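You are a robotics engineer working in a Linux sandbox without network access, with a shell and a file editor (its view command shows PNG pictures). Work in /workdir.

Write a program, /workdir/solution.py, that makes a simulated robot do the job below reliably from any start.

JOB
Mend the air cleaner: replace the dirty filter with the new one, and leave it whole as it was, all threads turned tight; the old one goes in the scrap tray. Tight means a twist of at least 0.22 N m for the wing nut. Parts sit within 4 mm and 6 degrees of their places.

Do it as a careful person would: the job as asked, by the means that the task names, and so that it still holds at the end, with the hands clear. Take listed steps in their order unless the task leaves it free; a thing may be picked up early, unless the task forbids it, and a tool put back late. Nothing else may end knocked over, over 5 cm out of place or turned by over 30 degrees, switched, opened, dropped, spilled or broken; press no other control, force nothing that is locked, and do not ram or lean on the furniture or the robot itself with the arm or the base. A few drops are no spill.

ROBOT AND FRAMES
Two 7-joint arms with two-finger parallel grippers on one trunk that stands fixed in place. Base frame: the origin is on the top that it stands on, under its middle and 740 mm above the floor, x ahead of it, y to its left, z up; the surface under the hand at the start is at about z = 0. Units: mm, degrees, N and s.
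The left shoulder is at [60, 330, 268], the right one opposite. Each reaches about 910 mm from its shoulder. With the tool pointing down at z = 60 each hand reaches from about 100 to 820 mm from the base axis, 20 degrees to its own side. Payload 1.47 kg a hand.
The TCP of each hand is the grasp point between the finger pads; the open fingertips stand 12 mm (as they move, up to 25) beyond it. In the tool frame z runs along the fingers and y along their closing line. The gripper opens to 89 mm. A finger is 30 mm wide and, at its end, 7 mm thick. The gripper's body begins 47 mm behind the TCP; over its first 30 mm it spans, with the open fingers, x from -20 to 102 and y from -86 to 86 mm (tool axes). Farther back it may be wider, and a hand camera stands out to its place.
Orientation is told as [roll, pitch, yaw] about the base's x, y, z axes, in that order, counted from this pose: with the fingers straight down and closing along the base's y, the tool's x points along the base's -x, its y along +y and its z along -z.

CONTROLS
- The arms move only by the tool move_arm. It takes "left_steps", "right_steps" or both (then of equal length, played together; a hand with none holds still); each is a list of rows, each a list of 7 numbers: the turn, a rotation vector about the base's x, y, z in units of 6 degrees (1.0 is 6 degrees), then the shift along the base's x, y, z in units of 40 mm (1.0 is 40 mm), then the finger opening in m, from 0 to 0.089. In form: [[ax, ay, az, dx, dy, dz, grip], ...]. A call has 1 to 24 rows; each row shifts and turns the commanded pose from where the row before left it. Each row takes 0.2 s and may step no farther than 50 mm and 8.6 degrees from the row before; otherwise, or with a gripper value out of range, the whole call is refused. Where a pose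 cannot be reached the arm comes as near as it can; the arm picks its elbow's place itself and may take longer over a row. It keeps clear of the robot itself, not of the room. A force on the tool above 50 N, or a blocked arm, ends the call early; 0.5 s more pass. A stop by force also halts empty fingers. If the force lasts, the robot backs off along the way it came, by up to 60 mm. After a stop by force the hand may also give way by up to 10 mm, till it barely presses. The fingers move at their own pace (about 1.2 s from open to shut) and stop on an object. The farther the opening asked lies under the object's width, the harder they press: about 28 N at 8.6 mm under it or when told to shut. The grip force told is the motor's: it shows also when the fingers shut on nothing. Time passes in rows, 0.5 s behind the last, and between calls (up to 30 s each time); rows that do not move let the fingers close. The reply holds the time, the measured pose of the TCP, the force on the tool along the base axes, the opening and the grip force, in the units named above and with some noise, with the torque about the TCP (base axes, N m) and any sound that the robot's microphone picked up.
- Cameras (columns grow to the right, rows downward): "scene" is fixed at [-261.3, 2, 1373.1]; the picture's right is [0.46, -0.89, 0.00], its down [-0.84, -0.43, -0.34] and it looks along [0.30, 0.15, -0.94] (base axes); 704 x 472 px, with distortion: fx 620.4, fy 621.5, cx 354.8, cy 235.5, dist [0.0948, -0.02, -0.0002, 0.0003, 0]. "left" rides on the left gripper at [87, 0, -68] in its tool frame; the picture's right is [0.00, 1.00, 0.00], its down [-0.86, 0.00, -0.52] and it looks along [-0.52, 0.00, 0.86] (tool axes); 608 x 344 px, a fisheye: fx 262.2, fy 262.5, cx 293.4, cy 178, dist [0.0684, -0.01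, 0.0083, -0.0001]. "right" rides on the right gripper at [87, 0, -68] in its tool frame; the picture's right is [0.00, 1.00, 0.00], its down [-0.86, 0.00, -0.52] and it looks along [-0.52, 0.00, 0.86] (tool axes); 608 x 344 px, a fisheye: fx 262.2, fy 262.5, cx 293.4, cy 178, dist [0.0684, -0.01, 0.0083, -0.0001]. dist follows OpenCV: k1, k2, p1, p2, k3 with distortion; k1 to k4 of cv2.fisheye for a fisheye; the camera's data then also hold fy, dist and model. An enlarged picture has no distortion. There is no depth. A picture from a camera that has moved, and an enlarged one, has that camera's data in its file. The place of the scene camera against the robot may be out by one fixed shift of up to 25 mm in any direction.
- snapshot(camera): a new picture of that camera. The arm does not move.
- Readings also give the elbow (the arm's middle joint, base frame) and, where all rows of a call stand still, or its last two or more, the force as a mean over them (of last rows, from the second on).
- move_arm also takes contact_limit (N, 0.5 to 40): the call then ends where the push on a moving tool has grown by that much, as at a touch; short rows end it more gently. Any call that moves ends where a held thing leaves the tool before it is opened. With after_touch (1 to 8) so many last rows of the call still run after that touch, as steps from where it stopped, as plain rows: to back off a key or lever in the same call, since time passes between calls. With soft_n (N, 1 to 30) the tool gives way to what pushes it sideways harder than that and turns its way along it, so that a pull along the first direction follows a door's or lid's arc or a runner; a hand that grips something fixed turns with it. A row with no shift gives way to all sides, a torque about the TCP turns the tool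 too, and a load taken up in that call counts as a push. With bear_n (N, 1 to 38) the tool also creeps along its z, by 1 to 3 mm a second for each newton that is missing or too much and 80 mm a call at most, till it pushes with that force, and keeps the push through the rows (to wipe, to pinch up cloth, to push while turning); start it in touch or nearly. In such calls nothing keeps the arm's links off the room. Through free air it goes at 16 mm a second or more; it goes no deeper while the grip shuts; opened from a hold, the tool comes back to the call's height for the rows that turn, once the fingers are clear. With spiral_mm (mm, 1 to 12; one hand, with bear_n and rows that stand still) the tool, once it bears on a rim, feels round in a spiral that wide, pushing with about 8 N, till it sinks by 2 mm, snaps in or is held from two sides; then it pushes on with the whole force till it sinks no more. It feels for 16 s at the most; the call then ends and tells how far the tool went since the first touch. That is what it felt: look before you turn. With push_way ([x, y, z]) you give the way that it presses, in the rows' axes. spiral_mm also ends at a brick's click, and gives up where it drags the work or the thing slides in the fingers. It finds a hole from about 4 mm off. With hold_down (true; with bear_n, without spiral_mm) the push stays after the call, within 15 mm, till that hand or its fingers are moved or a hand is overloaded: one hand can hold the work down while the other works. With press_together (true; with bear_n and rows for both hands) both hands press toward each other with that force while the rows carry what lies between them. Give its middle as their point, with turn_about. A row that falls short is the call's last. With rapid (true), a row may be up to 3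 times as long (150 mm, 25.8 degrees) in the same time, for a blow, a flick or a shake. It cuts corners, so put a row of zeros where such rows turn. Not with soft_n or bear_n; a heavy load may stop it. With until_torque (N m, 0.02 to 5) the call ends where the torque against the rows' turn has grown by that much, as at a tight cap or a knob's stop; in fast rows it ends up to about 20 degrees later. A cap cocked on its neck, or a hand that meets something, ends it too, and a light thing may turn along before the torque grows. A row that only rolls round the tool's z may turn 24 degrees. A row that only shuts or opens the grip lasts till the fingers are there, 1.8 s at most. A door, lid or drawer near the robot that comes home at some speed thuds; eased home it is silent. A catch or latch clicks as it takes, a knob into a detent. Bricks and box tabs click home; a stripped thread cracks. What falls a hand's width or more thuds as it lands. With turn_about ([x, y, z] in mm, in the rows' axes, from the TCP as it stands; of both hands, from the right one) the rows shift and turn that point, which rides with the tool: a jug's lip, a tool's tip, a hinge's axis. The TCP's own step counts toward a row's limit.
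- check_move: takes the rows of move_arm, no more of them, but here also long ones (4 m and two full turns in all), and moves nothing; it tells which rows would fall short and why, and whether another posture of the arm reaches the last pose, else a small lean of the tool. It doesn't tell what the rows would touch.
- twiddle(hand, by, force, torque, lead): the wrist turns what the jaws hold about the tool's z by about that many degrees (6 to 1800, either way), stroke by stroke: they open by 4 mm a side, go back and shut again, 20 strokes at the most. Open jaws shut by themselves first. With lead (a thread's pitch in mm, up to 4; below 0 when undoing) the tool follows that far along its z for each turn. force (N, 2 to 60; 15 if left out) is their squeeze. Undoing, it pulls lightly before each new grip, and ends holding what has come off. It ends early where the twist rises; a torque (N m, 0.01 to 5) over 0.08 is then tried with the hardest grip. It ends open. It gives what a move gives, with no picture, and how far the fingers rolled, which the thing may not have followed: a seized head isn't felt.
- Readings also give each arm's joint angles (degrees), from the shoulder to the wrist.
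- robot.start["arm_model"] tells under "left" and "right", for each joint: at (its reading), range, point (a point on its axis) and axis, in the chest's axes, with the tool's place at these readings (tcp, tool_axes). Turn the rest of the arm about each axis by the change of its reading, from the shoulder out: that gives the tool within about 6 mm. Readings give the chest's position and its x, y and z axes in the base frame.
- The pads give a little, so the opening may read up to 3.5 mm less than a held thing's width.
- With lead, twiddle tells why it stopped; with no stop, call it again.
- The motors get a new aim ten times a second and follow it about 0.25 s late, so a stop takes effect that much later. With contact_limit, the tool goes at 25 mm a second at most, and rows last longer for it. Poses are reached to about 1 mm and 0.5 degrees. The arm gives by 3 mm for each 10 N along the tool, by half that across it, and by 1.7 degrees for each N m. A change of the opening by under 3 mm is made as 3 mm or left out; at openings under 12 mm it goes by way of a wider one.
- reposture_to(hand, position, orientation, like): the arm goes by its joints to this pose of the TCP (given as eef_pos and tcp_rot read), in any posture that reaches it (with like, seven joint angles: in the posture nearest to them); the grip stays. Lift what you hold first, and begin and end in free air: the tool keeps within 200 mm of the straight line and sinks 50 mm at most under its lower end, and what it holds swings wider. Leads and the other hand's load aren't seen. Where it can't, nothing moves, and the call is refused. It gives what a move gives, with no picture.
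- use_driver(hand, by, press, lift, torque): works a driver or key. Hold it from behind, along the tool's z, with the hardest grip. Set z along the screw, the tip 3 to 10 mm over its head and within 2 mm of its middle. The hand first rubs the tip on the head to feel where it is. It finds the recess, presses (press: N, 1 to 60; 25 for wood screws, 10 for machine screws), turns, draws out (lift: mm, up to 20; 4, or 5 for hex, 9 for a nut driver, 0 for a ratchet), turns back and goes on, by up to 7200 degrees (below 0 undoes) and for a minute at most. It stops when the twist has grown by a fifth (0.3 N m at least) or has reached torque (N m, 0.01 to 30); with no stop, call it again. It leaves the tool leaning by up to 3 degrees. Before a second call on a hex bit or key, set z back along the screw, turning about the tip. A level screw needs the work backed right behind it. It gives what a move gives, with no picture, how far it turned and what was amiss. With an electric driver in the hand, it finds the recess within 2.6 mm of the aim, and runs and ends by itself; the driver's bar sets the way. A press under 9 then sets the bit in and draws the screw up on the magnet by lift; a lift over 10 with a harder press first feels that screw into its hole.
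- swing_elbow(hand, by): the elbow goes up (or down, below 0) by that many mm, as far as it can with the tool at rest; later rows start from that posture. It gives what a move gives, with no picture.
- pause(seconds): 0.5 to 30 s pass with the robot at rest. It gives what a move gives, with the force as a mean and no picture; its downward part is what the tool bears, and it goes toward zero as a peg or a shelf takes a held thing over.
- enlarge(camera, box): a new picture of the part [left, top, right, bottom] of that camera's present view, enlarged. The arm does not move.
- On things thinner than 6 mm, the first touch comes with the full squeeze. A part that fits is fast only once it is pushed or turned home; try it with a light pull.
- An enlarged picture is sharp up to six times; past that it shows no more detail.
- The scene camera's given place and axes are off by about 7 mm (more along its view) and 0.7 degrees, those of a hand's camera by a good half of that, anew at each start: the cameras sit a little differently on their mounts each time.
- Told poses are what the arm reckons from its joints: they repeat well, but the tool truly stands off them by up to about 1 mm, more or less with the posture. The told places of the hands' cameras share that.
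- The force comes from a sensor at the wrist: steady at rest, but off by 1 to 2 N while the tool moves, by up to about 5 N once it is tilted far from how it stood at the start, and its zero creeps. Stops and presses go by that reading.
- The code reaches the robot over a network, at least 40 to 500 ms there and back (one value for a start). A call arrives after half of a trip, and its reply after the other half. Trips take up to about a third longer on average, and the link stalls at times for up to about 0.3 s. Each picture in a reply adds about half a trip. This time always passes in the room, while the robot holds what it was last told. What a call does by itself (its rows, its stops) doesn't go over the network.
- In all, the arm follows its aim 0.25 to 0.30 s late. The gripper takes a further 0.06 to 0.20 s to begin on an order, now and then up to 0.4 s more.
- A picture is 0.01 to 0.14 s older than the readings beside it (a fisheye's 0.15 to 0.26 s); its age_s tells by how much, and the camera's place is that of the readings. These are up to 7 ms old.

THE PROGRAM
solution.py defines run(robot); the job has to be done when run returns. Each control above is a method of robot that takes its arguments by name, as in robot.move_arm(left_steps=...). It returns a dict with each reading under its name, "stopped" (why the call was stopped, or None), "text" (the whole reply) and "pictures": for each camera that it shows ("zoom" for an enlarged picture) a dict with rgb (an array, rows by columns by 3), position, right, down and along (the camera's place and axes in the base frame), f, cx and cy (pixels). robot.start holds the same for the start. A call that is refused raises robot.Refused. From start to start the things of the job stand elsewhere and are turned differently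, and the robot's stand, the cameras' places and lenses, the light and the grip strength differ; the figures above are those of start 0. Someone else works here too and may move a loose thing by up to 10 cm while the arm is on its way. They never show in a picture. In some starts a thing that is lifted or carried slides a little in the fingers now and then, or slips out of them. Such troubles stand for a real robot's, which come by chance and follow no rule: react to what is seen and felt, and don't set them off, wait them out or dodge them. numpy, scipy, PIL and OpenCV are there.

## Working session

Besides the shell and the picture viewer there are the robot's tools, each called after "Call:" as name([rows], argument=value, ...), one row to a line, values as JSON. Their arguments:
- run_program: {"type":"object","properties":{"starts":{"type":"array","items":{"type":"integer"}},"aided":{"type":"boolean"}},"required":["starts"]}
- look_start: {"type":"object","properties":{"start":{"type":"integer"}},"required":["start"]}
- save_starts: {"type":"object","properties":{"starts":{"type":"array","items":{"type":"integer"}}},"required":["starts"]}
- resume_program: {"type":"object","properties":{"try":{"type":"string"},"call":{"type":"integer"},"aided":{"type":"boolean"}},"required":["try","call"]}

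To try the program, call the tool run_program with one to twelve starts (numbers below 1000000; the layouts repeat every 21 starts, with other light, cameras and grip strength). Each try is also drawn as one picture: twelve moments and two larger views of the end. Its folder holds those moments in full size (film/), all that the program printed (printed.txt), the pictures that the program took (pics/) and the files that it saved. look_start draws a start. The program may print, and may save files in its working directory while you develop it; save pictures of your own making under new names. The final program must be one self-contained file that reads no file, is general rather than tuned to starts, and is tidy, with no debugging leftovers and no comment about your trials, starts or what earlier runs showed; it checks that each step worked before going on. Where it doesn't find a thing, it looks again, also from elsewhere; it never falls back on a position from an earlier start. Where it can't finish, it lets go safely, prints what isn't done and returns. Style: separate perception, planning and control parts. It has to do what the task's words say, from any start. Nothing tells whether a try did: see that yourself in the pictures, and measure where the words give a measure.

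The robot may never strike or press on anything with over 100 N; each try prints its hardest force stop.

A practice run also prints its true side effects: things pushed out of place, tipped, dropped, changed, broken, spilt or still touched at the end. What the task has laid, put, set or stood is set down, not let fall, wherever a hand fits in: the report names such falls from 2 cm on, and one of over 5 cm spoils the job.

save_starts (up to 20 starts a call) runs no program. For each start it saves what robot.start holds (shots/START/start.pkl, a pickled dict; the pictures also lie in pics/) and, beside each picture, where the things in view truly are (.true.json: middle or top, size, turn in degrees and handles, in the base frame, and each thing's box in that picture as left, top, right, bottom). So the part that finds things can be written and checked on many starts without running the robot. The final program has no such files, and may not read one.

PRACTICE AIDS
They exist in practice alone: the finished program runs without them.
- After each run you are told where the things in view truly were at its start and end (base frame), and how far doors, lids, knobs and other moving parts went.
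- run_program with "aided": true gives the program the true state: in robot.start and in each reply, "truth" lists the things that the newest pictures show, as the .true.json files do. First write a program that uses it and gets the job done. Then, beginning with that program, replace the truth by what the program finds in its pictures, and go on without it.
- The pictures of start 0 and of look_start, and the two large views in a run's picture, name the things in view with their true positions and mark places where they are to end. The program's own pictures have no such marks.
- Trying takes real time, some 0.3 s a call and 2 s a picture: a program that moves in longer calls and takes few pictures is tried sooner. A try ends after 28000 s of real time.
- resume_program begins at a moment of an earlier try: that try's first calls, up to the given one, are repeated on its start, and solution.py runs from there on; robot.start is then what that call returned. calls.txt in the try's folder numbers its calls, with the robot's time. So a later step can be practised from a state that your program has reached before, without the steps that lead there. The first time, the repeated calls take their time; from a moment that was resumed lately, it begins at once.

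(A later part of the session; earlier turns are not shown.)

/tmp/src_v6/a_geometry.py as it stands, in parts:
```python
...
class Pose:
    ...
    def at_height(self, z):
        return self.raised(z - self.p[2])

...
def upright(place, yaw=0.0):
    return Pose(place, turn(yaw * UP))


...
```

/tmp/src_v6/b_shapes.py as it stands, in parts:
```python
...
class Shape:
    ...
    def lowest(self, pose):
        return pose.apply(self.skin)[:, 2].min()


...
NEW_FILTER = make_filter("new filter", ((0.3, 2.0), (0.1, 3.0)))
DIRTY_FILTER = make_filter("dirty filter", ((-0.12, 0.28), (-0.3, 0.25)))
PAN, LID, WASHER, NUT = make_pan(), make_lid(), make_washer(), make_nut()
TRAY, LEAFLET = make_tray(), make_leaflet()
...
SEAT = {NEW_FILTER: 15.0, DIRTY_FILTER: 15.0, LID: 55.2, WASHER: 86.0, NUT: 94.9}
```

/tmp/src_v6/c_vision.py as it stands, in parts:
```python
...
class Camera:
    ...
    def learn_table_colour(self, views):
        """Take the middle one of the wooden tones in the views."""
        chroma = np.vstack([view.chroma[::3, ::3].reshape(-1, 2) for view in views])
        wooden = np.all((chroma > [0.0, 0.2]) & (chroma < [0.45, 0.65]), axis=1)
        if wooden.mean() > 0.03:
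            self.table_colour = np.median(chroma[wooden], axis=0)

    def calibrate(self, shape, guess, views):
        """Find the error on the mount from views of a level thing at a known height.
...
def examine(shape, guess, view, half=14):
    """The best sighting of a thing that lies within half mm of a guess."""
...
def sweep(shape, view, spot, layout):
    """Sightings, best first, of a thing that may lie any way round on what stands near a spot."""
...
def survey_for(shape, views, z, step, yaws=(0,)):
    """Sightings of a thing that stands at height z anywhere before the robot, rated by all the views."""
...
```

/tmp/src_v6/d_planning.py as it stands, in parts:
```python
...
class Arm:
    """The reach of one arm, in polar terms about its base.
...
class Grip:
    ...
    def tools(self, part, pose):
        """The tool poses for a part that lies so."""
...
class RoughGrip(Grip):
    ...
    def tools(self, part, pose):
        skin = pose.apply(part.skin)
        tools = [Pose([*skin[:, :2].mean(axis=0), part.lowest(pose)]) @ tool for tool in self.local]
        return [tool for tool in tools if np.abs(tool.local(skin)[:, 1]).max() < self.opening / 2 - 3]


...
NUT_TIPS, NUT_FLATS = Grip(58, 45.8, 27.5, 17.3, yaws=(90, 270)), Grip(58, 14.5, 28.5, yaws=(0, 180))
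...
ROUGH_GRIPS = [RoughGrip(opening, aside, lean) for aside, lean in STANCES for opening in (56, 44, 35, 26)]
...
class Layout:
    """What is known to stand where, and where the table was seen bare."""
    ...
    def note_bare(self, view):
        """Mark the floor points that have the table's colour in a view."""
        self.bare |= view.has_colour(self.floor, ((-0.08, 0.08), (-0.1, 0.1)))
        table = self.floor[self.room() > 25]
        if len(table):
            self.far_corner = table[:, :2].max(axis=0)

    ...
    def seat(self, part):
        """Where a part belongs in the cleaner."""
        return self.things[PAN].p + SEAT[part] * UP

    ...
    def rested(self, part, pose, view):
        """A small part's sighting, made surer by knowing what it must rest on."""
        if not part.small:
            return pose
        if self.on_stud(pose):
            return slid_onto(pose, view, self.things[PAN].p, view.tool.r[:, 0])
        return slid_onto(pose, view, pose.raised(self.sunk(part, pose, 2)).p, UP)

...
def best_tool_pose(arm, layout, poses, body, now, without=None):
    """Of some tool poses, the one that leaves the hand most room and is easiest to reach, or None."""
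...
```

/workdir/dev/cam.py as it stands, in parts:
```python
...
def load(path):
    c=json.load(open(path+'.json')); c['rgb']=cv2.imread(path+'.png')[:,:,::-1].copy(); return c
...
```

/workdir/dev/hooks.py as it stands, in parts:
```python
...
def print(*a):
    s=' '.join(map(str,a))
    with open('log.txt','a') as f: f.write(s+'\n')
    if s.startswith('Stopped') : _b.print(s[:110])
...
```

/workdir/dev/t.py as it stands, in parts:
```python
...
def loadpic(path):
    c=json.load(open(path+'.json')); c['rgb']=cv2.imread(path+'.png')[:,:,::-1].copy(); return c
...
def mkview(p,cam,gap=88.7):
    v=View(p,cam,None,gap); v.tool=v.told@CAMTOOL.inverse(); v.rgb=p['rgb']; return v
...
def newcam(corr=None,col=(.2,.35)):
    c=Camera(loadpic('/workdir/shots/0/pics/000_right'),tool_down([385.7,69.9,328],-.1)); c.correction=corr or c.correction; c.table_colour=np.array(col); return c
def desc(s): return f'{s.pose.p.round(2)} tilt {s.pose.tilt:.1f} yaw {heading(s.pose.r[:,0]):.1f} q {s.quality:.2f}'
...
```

View /workdir/runs/047_start129/film.png

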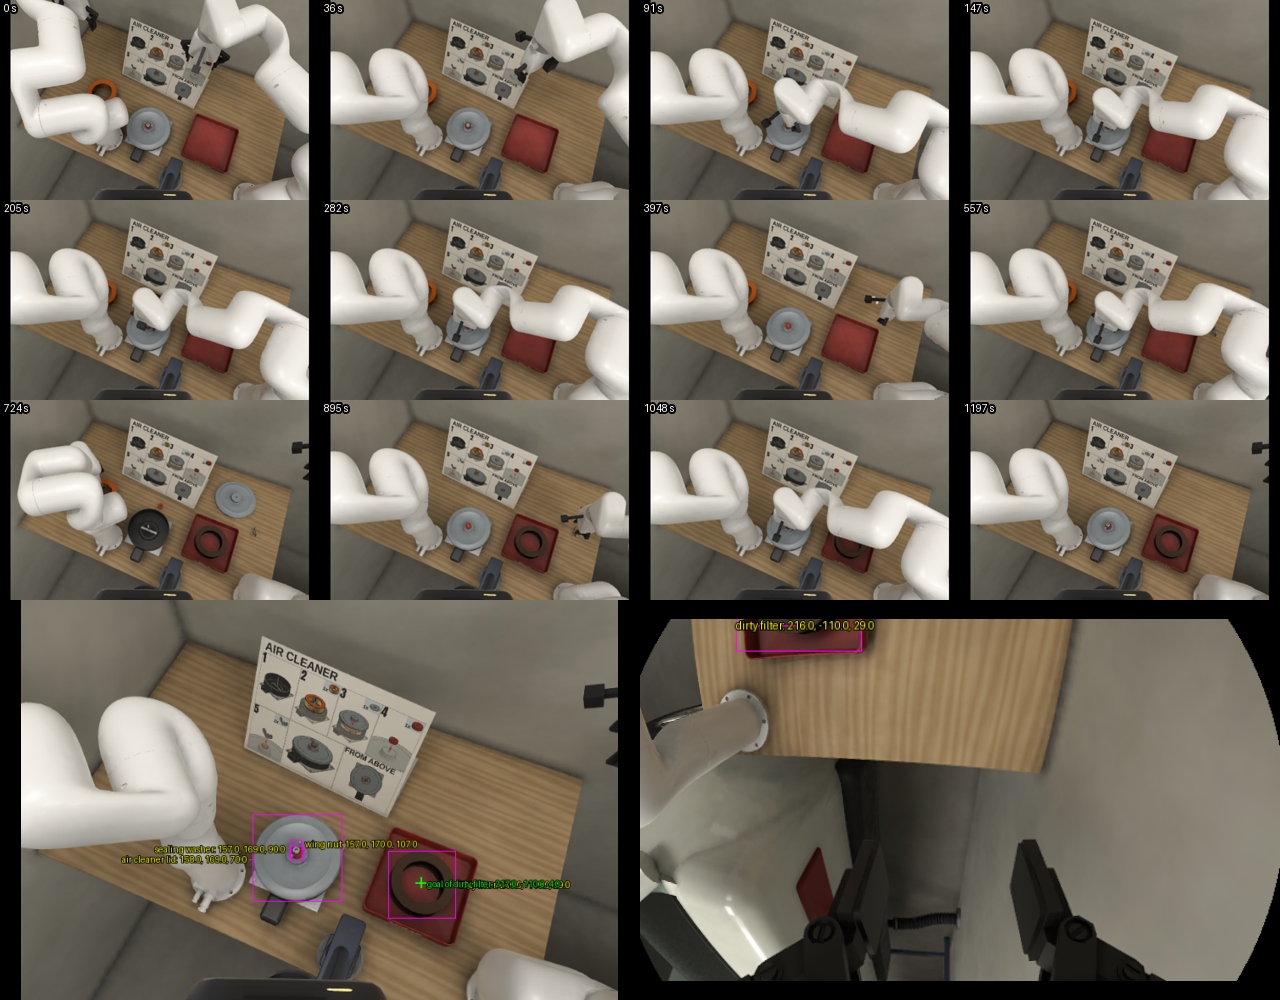

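```bash
cd /workdir; ls runs/047_start129 runs/047_start129/pics | tr '\n' ' '; echo; head -c 600 runs/047_start129/calls.txt; echo; ls runs/047_start131/pics | tr '\n' ' '; cat dev/m.py
```

```text
runs/047_start129: calls.txt film film.png pics printed.txt solution.py  runs/047_start129/pics: 000_left.json 000_left.png 000_right.json 000_right.png 000_scene.json 000_scene.png 023_right.json 023_right.png 029_right.json 029_right.png 035_right.json 035_right.png 041_right.json 041_right.png 049_zoom.json 049_zoom.png 052_zoom.json 052_zoom.png 058_zoom.json 058_zoom.png 064_zoom.json 064_zoom.png 072_zoom.json 072_zoom.png 092_zoom.json 092_zoom.png 240_zoom.json 240_zoom.png 244_zoom.json 244_zoom.png 250_zoom.json 250_zoom.png 271_zoom.json 271_zoom.png 274_zoom.json 274_zoom.png 282_zoom.json 282_zoom.png 290_zoom.json 290_zoom.png 297_zoom.json 297_zoom.png 309_zoom.json 309_zoom.png 312_zoom.json 312_zoom.png 316_zoom.json 316_zoom.png 319_zoom.json 319_zoom.png 327_zoom.json 327_zoom.png 333_zoom.json 333_zoom.png 345_zoom.json 345_zoom.png 354_zoom.json 354_zoom.png 364_zoom.json 364_zoom.png 371_zoom.json 371_zoom.png 379_zoom.json 379_zoom.png 389_zoom.json 389_zoom.png 393_zoom.json 393_zoom.png 404_right.json 404_right.png 414_zoom.json 414_zoom.png 419_zoom.json 419_zoom.png 424_zoom.json 424_zoom.png 438_zoom.json 438_zoom.png 448_zoom.json 448_zoom.png 451_zoom.json 451_zoom.png 476_left.json 476_left.png 480_zoom.json 480_zoom.png 483_zoom.json 483_zoom.png 494_zoom.json 494_zoom.png 497_zoom.json 497_zoom.png 502_zoom.json 502_zoom.png 509_zoom.json 509_zoom.png 512_zoom.json 512_zoom.png 527_left.json 527_left.png 540_zoom.json 540_zoom.png 572_zoom.json 572_zoom.png 578_zoom.json 578_zoom.png 587_right.json 587_right.png 599_zoom.json 599_zoom.png 603_zoom.json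 603_zoom.png 610_zoom.json 610_zoom.png 620_zoom.json 620_zoom.png 628_zoom.json 628_zoom.png 638_zoom.json 638_zoom.png 666_zoom.json 666_zoom.png 764_zoom.json 764_zoom.png 794_zoom.json 794_zoom.png 797_zoom.json 797_zoom.png 
1 1.7 s move_arm
2 3.5 s move_arm
3 5.6 s move_arm
4 6.6 s swing_elbow
5 8.7 s move_arm
6 9.8 s swing_elbow
7 11.9 s move_arm
8 13.0 s swing_elbow
9 15.1 s move_arm
10 16.2 s swing_elbow
11 17.5 s move_arm
12 18.7 s swing_elbow
13 20.6 s move_arm
14 21.6 s move_arm
15 22.9 s reposture_to
16 24.1 s move_arm
17 25.8 s move_arm
18 26.9 s pause
19 27.1 s snapshot
20 29.1 s move_arm
21 31.1 s move_arm
22 32.4 s move_arm
23 33.6 s pause
24 33.7 s snapshot
25 35.7 s move_arm
26 37.8 s move_arm
27 39.1 s move_arm
28 40.2 s pause
29 40.4 s snapshot
30 42.4 s move_arm
31 44.5 s move_arm
32 45.6 s move_a
000_left.json 000_left.png 000_right.json 000_right.png 000_scene.json 000_scene.png 027_right.json 027_right.png 033_right.json 033_right.png 040_right.json 040_right.png 046_right.json 046_right.png 054_zoom.json 054_zoom.png 058_zoom.json 058_zoom.png 064_zoom.json 064_zoom.png 071_zoom.json 071_zoom.png 079_zoom.json 079_zoom.png 101_zoom.json 101_zoom.png 233_zoom.json 233_zoom.png 243_zoom.json 243_zoom.png 249_zoom.json 249_zoom.png 258_zoom.json 258_zoom.png 268_zoom.json 268_zoom.png 273_zoom.json 273_zoom.png 284_right.json 284_right.png 294_zoom.json 294_zoom.png 301_zoom.json 301_zoom.png 306_zoom.json 306_zoom.png 319_zoom.json 319_zoom.png 330_zoom.json 330_zoom.png 333_zoom.json 333_zoom.png 359_left.json 359_left.png 364_zoom.json 364_zoom.png 367_zoom.json 367_zoom.png 376_zoom.json 376_zoom.png 379_zoom.json 379_zoom.png 385_zoom.json 385_zoom.png 393_zoom.json 393_zoom.png 396_zoom.json 396_zoom.png 412_zoom.json 412_zoom.png 425_zoom.json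 425_zoom.png 458_zoom.json 458_zoom.png 467_zoom.json 467_zoom.png 477_right.json 477_right.png 481_zoom.json 481_zoom.png 492_right.json 492_right.png 496_zoom.json 496_zoom.png 507_right.json 507_right.png 518_zoom.json 518_zoom.png 523_zoom.json 523_zoom.png 531_zoom.json 531_zoom.png 539_zoom.json 539_zoom.png 549_zoom.json 549_zoom.png 554_zoom.json 554_zoom.png 563_zoom.json 563_zoom.png 591_zoom.json 591_zoom.png 694_zoom.json 694_zoom.png 716_zoom.json 716_zoom.png 723_zoom.json 723_zoom.png import sys,glob,cv2,numpy as np,os
# montage: m.py run pattern-or-numbers... 
run=sys.argv[1]
d=sorted(glob.glob(f'/workdir/runs/{run}*'))[-1] if not os.path.isdir(run) else run
fs=sorted(glob.glob(d+'/pics/*.png'),key=lambda f:int(os.path.basename(f).split('_')[0]))
args=sys.argv[2:]; W=400; cols=3
for a in list(args):
    if a.startswith('w='): W=int(a[2:]); args.remove(a)
    if a.startswith('c='): cols=int(a[2:]); args.remove(a)
sel=[]
for a in args:
    if a.isdigit(): sel+=[f for f in fs if int(os.path.basename(f).split('_')[0])==int(a)]
    elif '-' in a and a.replace('-','').isdigit():
        lo,hi=map(int,a.split('-')); sel+=[f for f in fs if lo<=int(os.path.basename(f).split('_')[0])<=hi]
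    else: sel+=[f for f in fs if a in f]
if not args: sel=[f for f in fs if '000_' not in f]
ims=[]
for f in sel:
    im=cv2.imread(f); h,w=im.shape[:2]; im=cv2.resize(im,(W,int(h*W/w)),interpolation=cv2.INTER_AREA)
    cv2.putText(im,os.path.basename(f)[:-4],(4,16),0,.55,(0,255,255),1); ims.append(im)
rows=[]
for i in range(0,len(ims),cols):
    r=ims[i:i+cols]; H=max(x.shape[0] for x in r)
    r=[np.pad(x,((0,H-x.shape[0]),(0,0),(0,0))) for x in r]+[np.zeros((H,W,3),np.uint8)]*(cols-len(r)); rows.append(np.hstack(r))
cv2.imwrite('/workdir/dev/v.png',np.vstack(rows)); print(d,len(ims))
```

```bash
cd /workdir; python3 dev/m.py runs/047_start129 240-354 c=6 w=230
```

```text
runs/047_start129 16
```

View /workdir/dev/v.png

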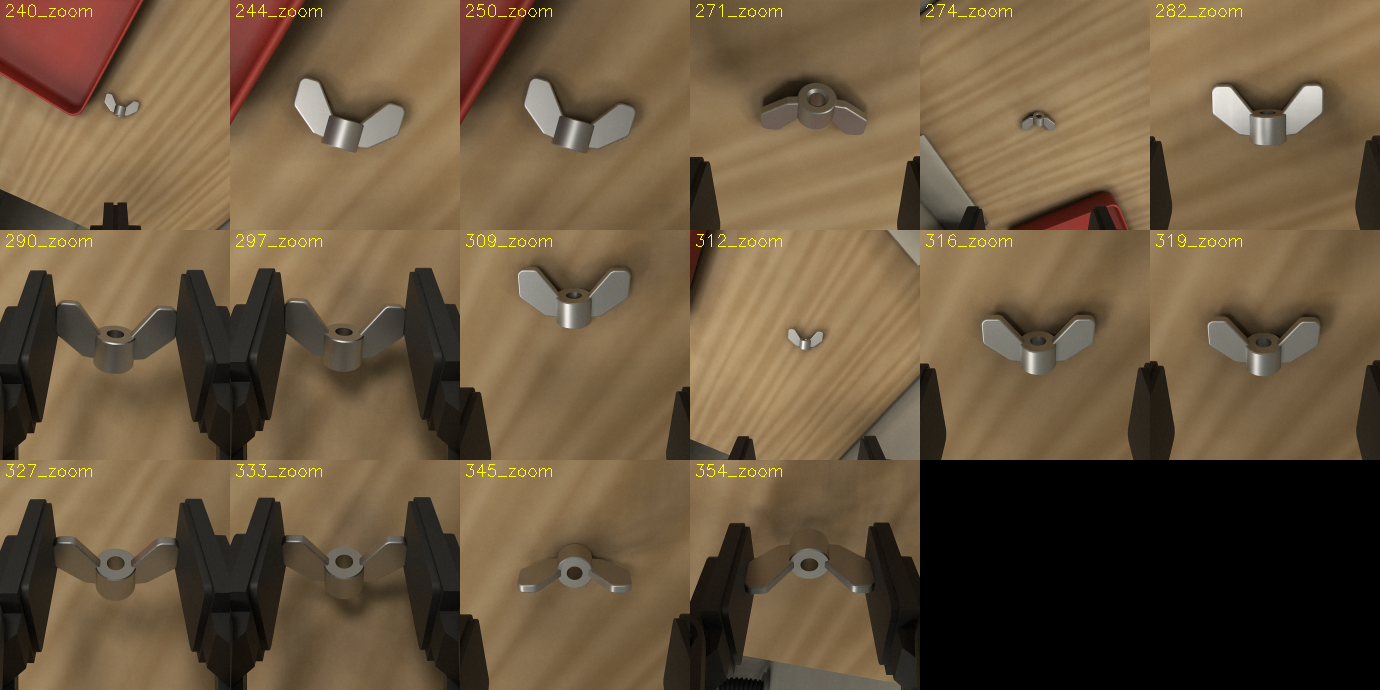

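```bash
cd /workdir; cat > /tmp/s10.py <<'E'
exec(open('/workdir/dev/t.py').read())
D='/workdir/runs/047_start129/pics/'
def pic(n): return loadpic(glob.glob(D+f'{n:03d}_*.png')[0][:-4])
cam=newcam()
views=[mkview(pic(n),cam) for n in (23,29,35,41)]
cam.learn_table_colour(views)
lid=cam.calibrate(LID,upright([157,170,SEAT[LID]]),[mkview(pic(n),cam) for n in (49,52,58,64)]); print(lid.p,cam.correction.p)
L=Layout([[60,330,0],[60,-330,0],[0,0,268]]); L.things[PAN]=lid.at_height(0)
for p in (DIRTY_FILTER,LID,WASHER): L.things[p]=upright(L.seat(p))
for v in views: L.note_bare(v)
for shape, step, yaws in ((NEW_FILTER, 5, [0]), (TRAY, 9, range(0, 90, 6)), (LEAFLET, 13, range(-40, 41, 5))):
    for s in survey_for(shape, views, 0, step, yaws)[:1]: L.things[shape]=s.pose; print(shape.name,desc(s))
print(L.far_corner)
st=pickle.load(open('/workdir/shots/3/start.pkl','rb')); arm=Arm(st,'right')
v=mkview(pic(240),cam,0); ss=sweep(NUT,v,v.tool.p*[1,1,0],L); print([desc(s) for s in ss])
g=ss[0].pose
for n in (244,250):
    v=mkview(pic(n),cam,0); s=examine(NUT,g,v); g=L.rested(NUT,s.pose,v); print(n,desc(s),'rested',g.p,'lowest',NUT.lowest(g))
    L.things[NUT]=g
    res=[]
    for gr in [NUT_TIPS]+ROUGH_GRIPS:
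        ps=gr.tools(NUT,g); t=best_tool_pose(arm,L,ps,gr.body,v.tool,NUT) if ps else None
        res.append('-' if not ps else 'x' if t is None else 'O')
    print(''.join(res)); L.things.pop(NUT)
    pickle.dump((g.p,g.r),open(f'/tmp/g{n}.pkl','wb'))
E
python3 /tmp/s10.py; sed -n 222,245p runs/047_start129/calls.txt | tr '\n' ';'
```

```text
[158.64 168.71  55.2 ] [ 0.63  0.67 -1.86]
new filter [236.39 448.53  -0.  ] tilt 0.0 yaw 0.1 q 0.75
scrap tray [ 217.9  -112.05   -0.  ] tilt 0.0 yaw 0.0 q 0.73
leaflet [465.37 210.53   0.  ] tilt 0.0 yaw -4.7 q 0.69
[630. 720.]
['[ 365.75 -191.09   10.6 ] tilt 112.8 yaw -162.7 q 0.90', '[ 329.64 -188.85    7.09] tilt 91.6 yaw 116.2 q 0.44', '[ 322.11 -215.84   12.14] tilt 95.4 yaw -136.3 q 0.42']
244 [ 365.86 -190.99    9.45] tilt 113.6 yaw 22.4 q 0.78 rested [ 365.86 -190.99    9.45] lowest -6.547734849032318
xxxx-xxx-xxx-xxx-xxx-xxx-xxx-xxx-xxx-xxx-
250 [ 366.46 -190.2    10.34] tilt 112.9 yaw 16.3 q 0.78 rested [ 366.01 -189.57   11.92] lowest 0.0
xOOO-OOO-OOO-OOO-OOO-OOO-OOO-OOO-OOO-OOO-
222 357.7 s move_arm;223 359.0 s move_arm;224 361.1 s move_arm;225 362.9 s move_arm;226 366.8 s move_arm;227 368.3 s move_arm;228 369.6 s move_arm;229 371.7 s move_arm;230 373.8 s move_arm;231 375.3 s move_arm;232 376.7 s move_arm;233 377.8 s pause;234 378.0 s enlarge;235 380.8 s move_arm;236 381.9 s pause;237 382.1 s enlarge;238 392.9 s move_arm;239 395.0 s move_arm;240 397.1 s move_arm;241 399.1 s move_arm;242 400.4 s move_arm;243 401.5 s pause;244 401.7 s enlarge;245 403.3 s move_arm;
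```

Call:
run_program(starts=[136,137,138,139,140,141,142,143,144,145,146,147])

```text
start 136: the program ran to its end; ended at 1020 s after 653 calls; force stops 0; side effects: none; picture: runs/048_start136/film.png
truly, at the start (base frame, mm): new filter middle [264.0, 473.0, 25.0], turned -156.0 degrees; air cleaner lid middle [157.0, 170.0, 71.0], turned -90.0 degrees; sealing washer middle [157.0, 170.0, 91.0], turned -90.0 degrees; wing nut middle [157.0, 170.0, 107.0], turned -90.0 degrees; cleaner scrap top [217.0, -110.0, 4.0], turned -90.0 degrees; air cleaner leaflet middle [504.0, 115.0, 133.0], turned -93.0 degrees; scrap tray middle [217.0, -110.0, 20.0], turned -90.0 degrees
truly, at the end (base frame, mm): new filter middle [158.0, 169.0, 40.0], turned 105.0 degrees; air cleaner lid middle [157.0, 169.0, 70.0], turned -87.0 degrees; sealing washer middle [156.0, 170.0, 90.0], turned -101.0 degrees; wing nut middle [157.0, 170.0, 107.0], turned -7.0 degrees; dirty filter middle [217.0, -109.0, 29.0], turned -63.0 degrees; cleaner scrap top [217.0, -110.0, 4.0], turned -90.0 degrees
Done: draw the left hand back.
Done: find the things.
Done: take off the wing nut.
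Done: take off the washer.
Done: take off the lid.
Done: put the dirty filter in the scrap tray.
Done: make room for the left hand.
Done: find the new filter.
Done: put the new filter in.
Done: take the left hand away.
Done: see that the new filter is seated.
Done: put the lid back.
Done: put the washer back.
  the wing nut takes 0.55 N m
Done: screw the wing nut tight.
Done: see that the air cleaner is whole.
Done: take the right hand away.

start 137: the program ran to its end; ended at 956 s after 641 calls; force stops 0; side effects: none; picture: runs/048_start137/film.png
truly, at the start (base frame, mm): new filter middle [209.0, 403.0, 25.0], turned -17.0 degrees; air cleaner lid middle [157.0, 170.0, 71.0], turned -90.0 degrees; sealing washer middle [157.0, 170.0, 91.0], turned -90.0 degrees; wing nut middle [157.0, 170.0, 107.0], turned -90.0 degrees; cleaner scrap top [217.0, -110.0, 4.0], turned -90.0 degrees; air cleaner leaflet middle [478.0, 273.0, 133.0], turned -102.0 degrees; scrap tray middle [217.0, -110.0, 20.0], turned -90.0 degrees
truly, at the end (base frame, mm): new filter middle [158.0, 170.0, 40.0], turned -105.0 degrees; air cleaner lid middle [156.0, 171.0, 70.0], turned -94.0 degrees; sealing washer middle [156.0, 170.0, 90.0], turned -84.0 degrees; wing nut middle [157.0, 170.0, 107.0], turned -13.0 degrees; dirty filter middle [220.0, -108.0, 29.0], turned 100.0 degrees; cleaner scrap top [217.0, -110.0, 4.0], turned -90.0 degrees
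Done: draw the left hand back.
Done: find the things.
  the wing nut left the fingers; trying again
  the wing nut left the fingers; trying again
Done: take off the wing nut.
Done: take off the washer.
Done: take off the lid.
Done: put the dirty filter in the scrap tray.
Done: make room for the left hand.
Done: find the new filter.
Done: put the new filter in.
Done: take the left hand away.
Done: see that the new filter is seated.
Done: put the lid back.
Done: put the washer back.
  the wing nut takes 0.63 N m
Done: screw the wing nut tight.
Done: see that the air cleaner is whole.
Done: take the right hand away.

start 138: the program ran to its end; ended at 1072 s after 659 calls; force stops 0; side effects: none; picture: runs/048_start138/film.png
truly, at the start (base frame, mm): new filter middle [228.0, 408.0, 25.0], turned 133.0 degrees; air cleaner lid middle [157.0, 170.0, 71.0], turned -90.0 degrees; sealing washer middle [157.0, 170.0, 91.0], turned -90.0 degrees; wing nut middle [157.0, 170.0, 107.0], turned -90.0 degrees; cleaner scrap top [217.0, -110.0, 4.0], turned -90.0 degrees; air cleaner leaflet middle [517.0, 91.0, 133.0], turned -88.0 degrees; scrap tray middle [217.0, -110.0, 20.0], turned -90.0 degrees
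truly, at the end (base frame, mm): new filter middle [156.0, 169.0, 40.0], turned 29.0 degrees; air cleaner lid middle [158.0, 171.0, 70.0], turned -86.0 degrees; sealing washer middle [157.0, 170.0, 90.0], turned -103.0 degrees; wing nut middle [157.0, 170.0, 107.0], turned -171.0 degrees; dirty filter middle [218.0, -108.0, 29.0], turned -34.0 degrees; cleaner scrap top [217.0, -110.0, 4.0], turned -90.0 degrees
Done: draw the left hand back.
Done: find the things.
Done: take off the wing nut.
Done: take off the washer.
Done: take off the lid.
Done: put the dirty filter in the scrap tray.
Done: make room for the left hand.
Done: find the new filter.
  the fingers met something on their way round the new filter; trying again
Done: put the new filter in.
Done: take the left hand away.
Done: see that the new filter is seated.
Done: put the lid back.
Done: put the washer back.
  the wing nut takes 0.46 N m
Done: screw the wing nut tight.
Done: see that the air cleaner is whole.
Done: take the right hand away.

start 139: the program ran to its end; ended at 1131 s after 701 calls; force stops 0; side effects: none; picture: runs/048_start139/film.png
truly, at the start (base frame, mm): new filter middle [230.0, 465.0, 25.0], turned -79.0 degrees; air cleaner lid middle [157.0, 170.0, 71.0], turned -90.0 degrees; sealing washer middle [157.0, 170.0, 91.0], turned -90.0 degrees; wing nut middle [157.0, 170.0, 107.0], turned -90.0 degrees; cleaner scrap top [217.0, -110.0, 4.0], turned -90.0 degrees; air cleaner leaflet middle [464.0, 257.0, 133.0], turned -100.0 degrees; scrap tray middle [217.0, -110.0, 20.0], turned -90.0 degrees
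truly, at the end (base frame, mm): new filter middle [157.0, 169.0, 40.0], turned 167.0 degrees; air cleaner lid middle [158.0, 171.0, 70.0], turned -94.0 degrees; sealing washer middle [157.0, 170.0, 90.0], turned -93.0 degrees; wing nut middle [157.0, 170.0, 107.0], turned -19.0 degrees; dirty filter middle [219.0, -109.0, 29.0], turned -50.0 degrees; cleaner scrap top [217.0, -110.0, 4.0], turned -90.0 degrees
Done: draw the left hand back.
Done: find the things.
  the wing nut left the fingers; trying again
  the wing nut left the fingers; trying again
Done: take off the wing nut.
Done: take off the washer.
Done: take off the lid.
Done: put the dirty filter in the scrap tray.
Done: make room for the left hand.
Done: find the new filter.
Done: put the new filter in.
Done: take the left hand away.
Done: see that the new filter is seated.
Done: put the lid back.
Done: put the washer back.
  the wing nut takes 0.66 N m
Done: screw the wing nut tight.
Done: see that the air cleaner is whole.
Done: take the right hand away.

start 140: the program ran to its end; ended at 1006 s after 669 calls; force stops 0; side effects: none; picture: runs/048_start140/film.png
truly, at the start (base frame, mm): new filter middle [202.0, 429.0, 25.0], turned 6.0 degrees; air cleaner lid middle [157.0, 170.0, 71.0], turned -90.0 degrees; sealing washer middle [157.0, 170.0, 91.0], turned -90.0 degrees; wing nut middle [157.0, 170.0, 107.0], turned -90.0 degrees; cleaner scrap top [217.0, -110.0, 4.0], turned -90.0 degrees; air cleaner leaflet middle [457.0, 212.0, 133.0], turned -94.0 degrees; scrap tray middle [217.0, -110.0, 20.0], turned -90.0 degrees
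truly, at the end (base frame, mm): new filter middle [158.0, 169.0, 40.0], turned -91.0 degrees; air cleaner lid middle [156.0, 170.0, 70.0], turned -97.0 degrees; sealing washer middle [157.0, 170.0, 90.0], turned -84.0 degrees; wing nut middle [157.0, 170.0, 107.0], turned -7.0 degrees; dirty filter middle [219.0, -109.0, 29.0], turned 38.0 degrees; cleaner scrap top [217.0, -110.0, 4.0], turned -90.0 degrees
Done: draw the left hand back.
Done: find the things.
Done: take off the wing nut.
Done: take off the washer.
Done: take off the lid.
Done: put the dirty filter in the scrap tray.
Done: make room for the left hand.
Done: find the new filter.
  the new filter left the fingers; trying again
Done: put the new filter in.
Done: take the left hand away.
Done: see that the new filter is seated.
Done: put the lid back.
Done: put the washer back.
  the wing nut takes 0.49 N m
Done: screw the wing nut tight.
Done: see that the air cleaner is whole.
Done: take the right hand away.

start 141: the program ran to its end; ended at 937 s after 638 calls; force stops 0; side effects: none; picture: runs/048_start141/film.png
truly, at the start (base frame, mm): new filter middle [240.0, 544.0, 25.0], turned -96.0 degrees; air cleaner lid middle [157.0, 170.0, 71.0], turned -90.0 degrees; sealing washer middle [157.0, 170.0, 91.0], turned -90.0 degrees; wing nut middle [157.0, 170.0, 107.0], turned -90.0 degrees; cleaner scrap top [217.0, -110.0, 4.0], turned -90.0 degrees; air cleaner leaflet middle [527.0, 140.0, 133.0], turned -91.0 degrees; scrap tray middle [217.0, -110.0, 20.0], turned -90.0 degrees
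truly, at the end (base frame, mm): new filter middle [156.0, 169.0, 40.0], turned 143.0 degrees; air cleaner lid middle [156.0, 171.0, 70.0], turned -94.0 degrees; sealing washer middle [156.0, 170.0, 90.0], turned -128.0 degrees; wing nut middle [157.0, 170.0, 107.0], turned 177.0 degrees; dirty filter middle [219.0, -110.0, 29.0], turned 179.0 degrees; cleaner scrap top [217.0, -110.0, 4.0], turned -90.0 degrees
Done: draw the left hand back.
Done: find the things.
Done: take off the wing nut.
Done: take off the washer.
Done: take off the lid.
Done: put the dirty filter in the scrap tray.
Done: make room for the left hand.
Done: find the new filter.
Done: put the new filter in.
Done: take the left hand away.
Done: see that the new filter is seated.
  the lid left the fingers; trying again
Done: put the lid back.
Done: put the washer back.
  the wing nut takes 0.54 N m
Done: screw the wing nut tight.
Done: see that the air cleaner is whole.
Done: take the right hand away.

start 142: the program ran to its end; ended at 945 s after 639 calls; force stops 0; side effects: none; picture: runs/048_start142/film.png
truly, at the start (base frame, mm): new filter middle [251.0, 397.0, 25.0], turned -163.0 degrees; air cleaner lid middle [157.0, 170.0, 71.0], turned -90.0 degrees; sealing washer middle [157.0, 170.0, 91.0], turned -90.0 degrees; wing nut middle [157.0, 170.0, 107.0], turned -90.0 degrees; cleaner scrap top [217.0, -110.0, 4.0], turned -90.0 degrees; air cleaner leaflet middle [484.0, 178.0, 133.0], turned -92.0 degrees; scrap tray middle [217.0, -110.0, 20.0], turned -90.0 degrees
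truly, at the end (base frame, mm): new filter middle [157.0, 171.0, 40.0], turned 106.0 degrees; air cleaner lid middle [158.0, 170.0, 70.0], turned -91.0 degrees; sealing washer middle [157.0, 170.0, 90.0], turned -94.0 degrees; wing nut middle [157.0, 170.0, 107.0], turned 169.0 degrees; dirty filter middle [219.0, -111.0, 29.0], turned 140.0 degrees; cleaner scrap top [217.0, -110.0, 4.0], turned -90.0 degrees
Done: draw the left hand back.
Done: find the things.
Done: take off the wing nut.
Done: take off the washer.
Done: take off the lid.
Done: put the dirty filter in the scrap tray.
Done: make room for the left hand.
Done: find the new filter.
Done: put the new filter in.
Done: take the left hand away.
Done: see that the new filter is seated.
Done: put the lid back.
Done: put the washer back.
  the wing nut takes 0.55 N m
Done: screw the wing nut tight.
Done: see that the air cleaner is whole.
Done: take the right hand away.

start 143: the program ran to its end; ended at 983 s after 643 calls; force stops 0; side effects: none; picture: runs/048_start143/film.png
truly, at the start (base frame, mm): new filter middle [237.0, 494.0, 25.0], turned -151.0 degrees; air cleaner lid middle [157.0, 170.0, 71.0], turned -90.0 degrees; sealing washer middle [157.0, 170.0, 91.0], turned -90.0 degrees; wing nut middle [157.0, 170.0, 107.0], turned -90.0 degrees; cleaner scrap top [217.0, -110.0, 4.0], turned -90.0 degrees; air cleaner leaflet middle [462.0, 61.0, 133.0], turned -89.0 degrees; scrap tray middle [217.0, -110.0, 20.0], turned -90.0 degrees
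truly, at the end (base frame, mm): new filter middle [156.0, 171.0, 40.0], turned 104.0 degrees; air cleaner lid middle [157.0, 170.0, 70.0], turned -87.0 degrees; sealing washer middle [157.0, 170.0, 90.0], turned -118.0 degrees; wing nut middle [157.0, 170.0, 107.0], turned -27.0 degrees; dirty filter middle [218.0, -110.0, 29.0], turned 163.0 degrees; cleaner scrap top [217.0, -110.0, 4.0], turned -90.0 degrees
Done: draw the left hand back.
Done: find the things.
Done: take off the wing nut.
Done: take off the washer.
Done: take off the lid.
Done: put the dirty filter in the scrap tray.
Done: make room for the left hand.
Done: find the new filter.
Done: put the new filter in.
Done: take the left hand away.
Done: see that the new filter is seated.
Done: put the lid back.
Done: put the washer back.
  the wing nut takes 0.60 N m
Done: screw the wing nut tight.
Done: see that the air cleaner is whole.
Done: take the right hand away.

start 144: the program ran to its end; ended at 952 s after 636 calls; force stops 0; side effects: none; picture: runs/048_start144/film.png
truly, at the start (base frame, mm): new filter middle [218.0, 493.0, 25.0], turned -34.0 degrees; air cleaner lid middle [157.0, 170.0, 71.0], turned -90.0 degrees; sealing washer middle [157.0, 170.0, 91.0], turned -90.0 degrees; wing nut middle [157.0, 170.0, 107.0], turned -90.0 degrees; cleaner scrap top [217.0, -110.0, 4.0], turned -90.0 degrees; air cleaner leaflet middle [515.0, 191.0, 133.0], turned -93.0 degrees; scrap tray middle [217.0, -110.0, 20.0], turned -90.0 degrees
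truly, at the end (base frame, mm): new filter middle [157.0, 171.0, 40.0], turned -154.0 degrees; air cleaner lid middle [157.0, 171.0, 70.0], turned -96.0 degrees; sealing washer middle [157.0, 171.0, 90.0], turned -128.0 degrees; wing nut middle [157.0, 170.0, 107.0], turned 9.0 degrees; dirty filter middle [219.0, -110.0, 29.0], turned -173.0 degrees; cleaner scrap top [217.0, -110.0, 4.0], turned -90.0 degrees
Done: draw the left hand back.
Done: find the things.
Done: take off the wing nut.
Done: take off the washer.
Done: take off the lid.
Done: put the dirty filter in the scrap tray.
Done: make room for the left hand.
Done: find the new filter.
Done: put the new filter in.
Done: take the left hand away.
Done: see that the new filter is seated.
Done: put the lid back.
Done: put the washer back.
  the wing nut takes 0.50 N m
Done: screw the wing nut tight.
Done: see that the air cleaner is whole.
Done: take the right hand away.

start 145: the program ran to its end; ended at 985 s after 648 calls; force stops 0; side effects: none; picture: runs/048_start145/film.png
truly, at the start (base frame, mm): new filter middle [208.0, 470.0, 25.0], turned -137.0 degrees; air cleaner lid middle [157.0, 170.0, 71.0], turned -90.0 degrees; sealing washer middle [157.0, 170.0, 91.0], turned -90.0 degrees; wing nut middle [157.0, 170.0, 107.0], turned -90.0 degrees; cleaner scrap top [217.0, -110.0, 4.0], turned -90.0 degrees; air cleaner leaflet middle [510.0, 67.0, 133.0], turned -96.0 degrees; scrap tray middle [217.0, -110.0, 20.0], turned -90.0 degrees
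truly, at the end (base frame, mm): new filter middle [156.0, 170.0, 40.0], turned 106.0 degrees; air cleaner lid middle [158.0, 171.0, 70.0], turned -94.0 degrees; sealing washer middle [157.0, 170.0, 90.0], turned -92.0 degrees; wing nut middle [157.0, 170.0, 107.0], turned -20.0 degrees; dirty filter middle [219.0, -109.0, 29.0], turned 140.0 degrees; cleaner scrap top [217.0, -110.0, 4.0], turned -90.0 degrees
Done: draw the left hand back.
Done: find the things.
Done: take off the wing nut.
Done: take off the washer.
Done: take off the lid.
Done: put the dirty filter in the scrap tray.
Done: make room for the left hand.
Done: find the new filter.
Done: put the new filter in.
Done: take the left hand away.
Done: see that the new filter is seated.
Done: put the lid back.
Done: put the washer back.
  the wing nut takes 0.61 N m
Done: screw the wing nut tight.
Done: see that the air cleaner is whole.
Done: take the right hand away.

start 146: the program ran to its end; ended at 1020 s after 659 calls; force stops 0; side effects: none; picture: runs/048_start146/film.png
truly, at the start (base frame, mm): new filter middle [270.0, 377.0, 25.0], turned -49.0 degrees; air cleaner lid middle [157.0, 170.0, 71.0], turned -90.0 degrees; sealing washer middle [157.0, 170.0, 91.0], turned -90.0 degrees; wing nut middle [157.0, 170.0, 107.0], turned -90.0 degrees; cleaner scrap top [217.0, -110.0, 4.0], turned -90.0 degrees; air cleaner leaflet middle [526.0, 161.0, 133.0], turned -92.0 degrees; scrap tray middle [217.0, -110.0, 20.0], turned -90.0 degrees
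truly, at the end (base frame, mm): new filter middle [158.0, 170.0, 40.0], turned -128.0 degrees; air cleaner lid middle [157.0, 170.0, 70.0], turned -89.0 degrees; sealing washer middle [157.0, 171.0, 90.0], turned -81.0 degrees; wing nut middle [157.0, 170.0, 107.0], turned 11.0 degrees; dirty filter middle [219.0, -109.0, 29.0], turned -59.0 degrees; cleaner scrap top [217.0, -110.0, 4.0], turned -90.0 degrees
Done: draw the left hand back.
Done: find the things.
Done: take off the wing nut.
Done: take off the washer.
Done: take off the lid.
Done: put the dirty filter in the scrap tray.
Done: make room for the left hand.
Done: find the new filter.
Done: put the new filter in.
Done: take the left hand away.
Done: see that the new filter is seated.
Done: put the lid back.
Done: put the washer back.
  the wing nut takes 0.51 N m
Done: screw the wing nut tight.
Done: see that the air cleaner is whole.
Done: take the right hand away.

start 147: the program ran to its end; ended at 1064 s after 668 calls; force stops 0; side effects: none; picture: runs/048_start147/film.png
truly, at the start (base frame, mm): new filter middle [114.0, 497.0, 25.0], turned -4.0 degrees; air cleaner lid middle [157.0, 170.0, 71.0], turned -90.0 degrees; sealing washer middle [157.0, 170.0, 91.0], turned -90.0 degrees; wing nut middle [157.0, 170.0, 107.0], turned -90.0 degrees; cleaner scrap top [217.0, -110.0, 4.0], turned -90.0 degrees; air cleaner leaflet middle [510.0, 110.0, 133.0], turned -88.0 degrees; scrap tray middle [217.0, -110.0, 20.0], turned -90.0 degrees
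truly, at the end (base frame, mm): new filter middle [156.0, 169.0, 40.0], turned -136.0 degrees; air cleaner lid middle [157.0, 169.0, 70.0], turned -91.0 degrees; sealing washer middle [156.0, 170.0, 90.0], turned -80.0 degrees; wing nut middle [157.0, 170.0, 107.0], turned 157.0 degrees; dirty filter middle [217.0, -110.0, 29.0], turned -38.0 degrees; cleaner scrap top [217.0, -110.0, 4.0], turned -90.0 degrees
Done: draw the left hand back.
Done: find the things.
Done: take off the wing nut.
Done: take off the washer.
Done: take off the lid.
Done: put the dirty filter in the scrap tray.
Done: make room for the left hand.
Done: find the new filter.
Done: put the new filter in.
Done: take the left hand away.
Done: see that the new filter is seated.
  the lid left the fingers; trying again
  the lid left the fingers; trying again
Done: put the lid back.
Done: put the washer back.
  the wing nut takes 0.50 N m
Done: screw the wing nut tight.
Done: see that the air cleaner is whole.
Done: take the right hand away.
```

```bash
cd /workdir; cmp solution.py runs/048_start147/solution.py && cmp solution.py runs/047_start124/solution.py && echo same; cat runs/04[78]_*/printed.txt | grep -E "again|Stopped" | sort | uniq -c; grep -l "left the fingers" runs/04[78]_*/printed.txt | wc -l; cat runs/04[78]_*/printed.txt | grep -o "takes [0-9.]*" | sort | sed -n '1p;$p'; python3 - <<'E'
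import glob,cv2,numpy as np,os
ims=[]
for d in sorted(glob.glob('/workdir/runs/04[78]_*')):
    f=sorted(glob.glob(d+'/pics/*.png'),key=lambda f:int(os.path.basename(f).split('_')[0]))[-1]
    im=cv2.resize(cv2.imread(f),(200,200),interpolation=cv2.INTER_AREA); cv2.putText(im,d[-3:],(4,18),0,.6,(0,255,255),2); ims.append(im)
cv2.imwrite('/workdir/dev/v.png',np.vstack([np.hstack(ims[i:i+6]) for i in range(0,24,6)]))
E
```

```text
same
      1   the fingers did not shut on the lid as they should; trying again
      2   the fingers did not shut on the new filter as they should; trying again
      1   the fingers met something on their way round the new filter; trying again
      5   the lid left the fingers; trying again
      1   the new filter left the fingers; trying again
      5   the wing nut left the fingers; trying again
      1   there is no room to grip the wing nut; trying again
7
takes 0.45
takes 0.78
```

View /workdir/dev/v.png

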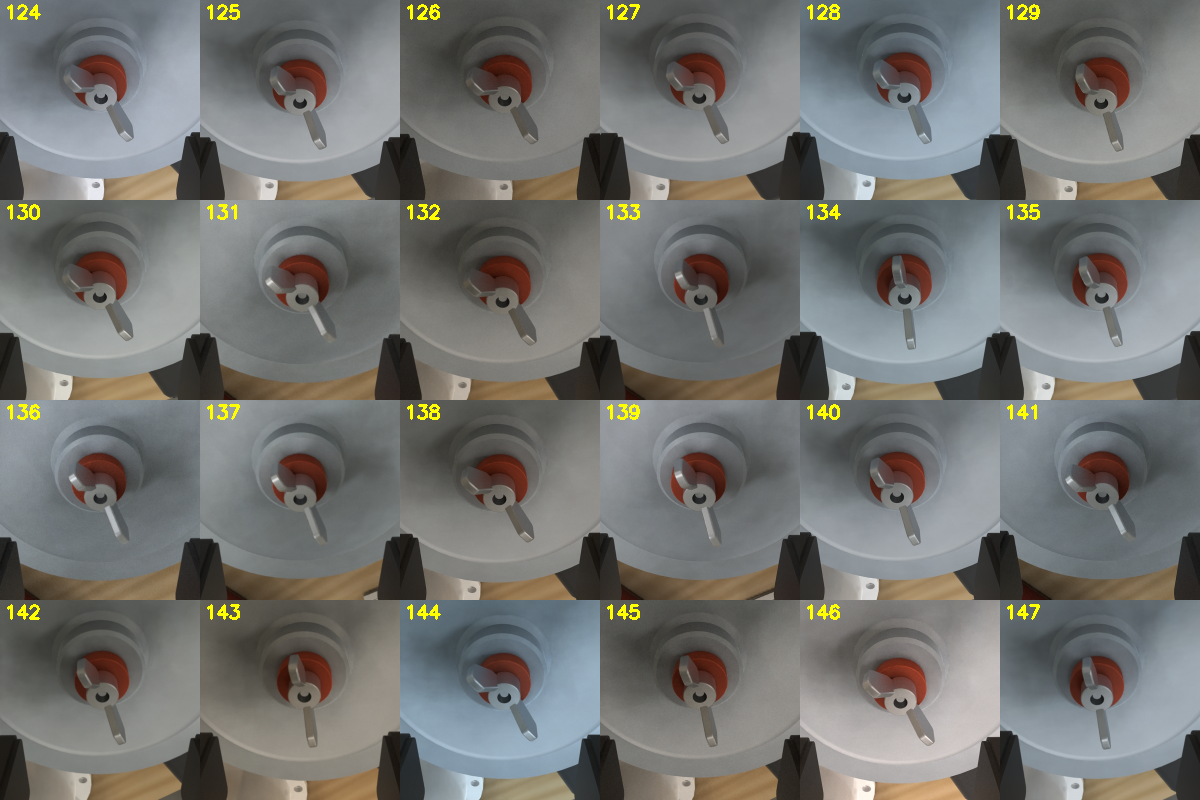

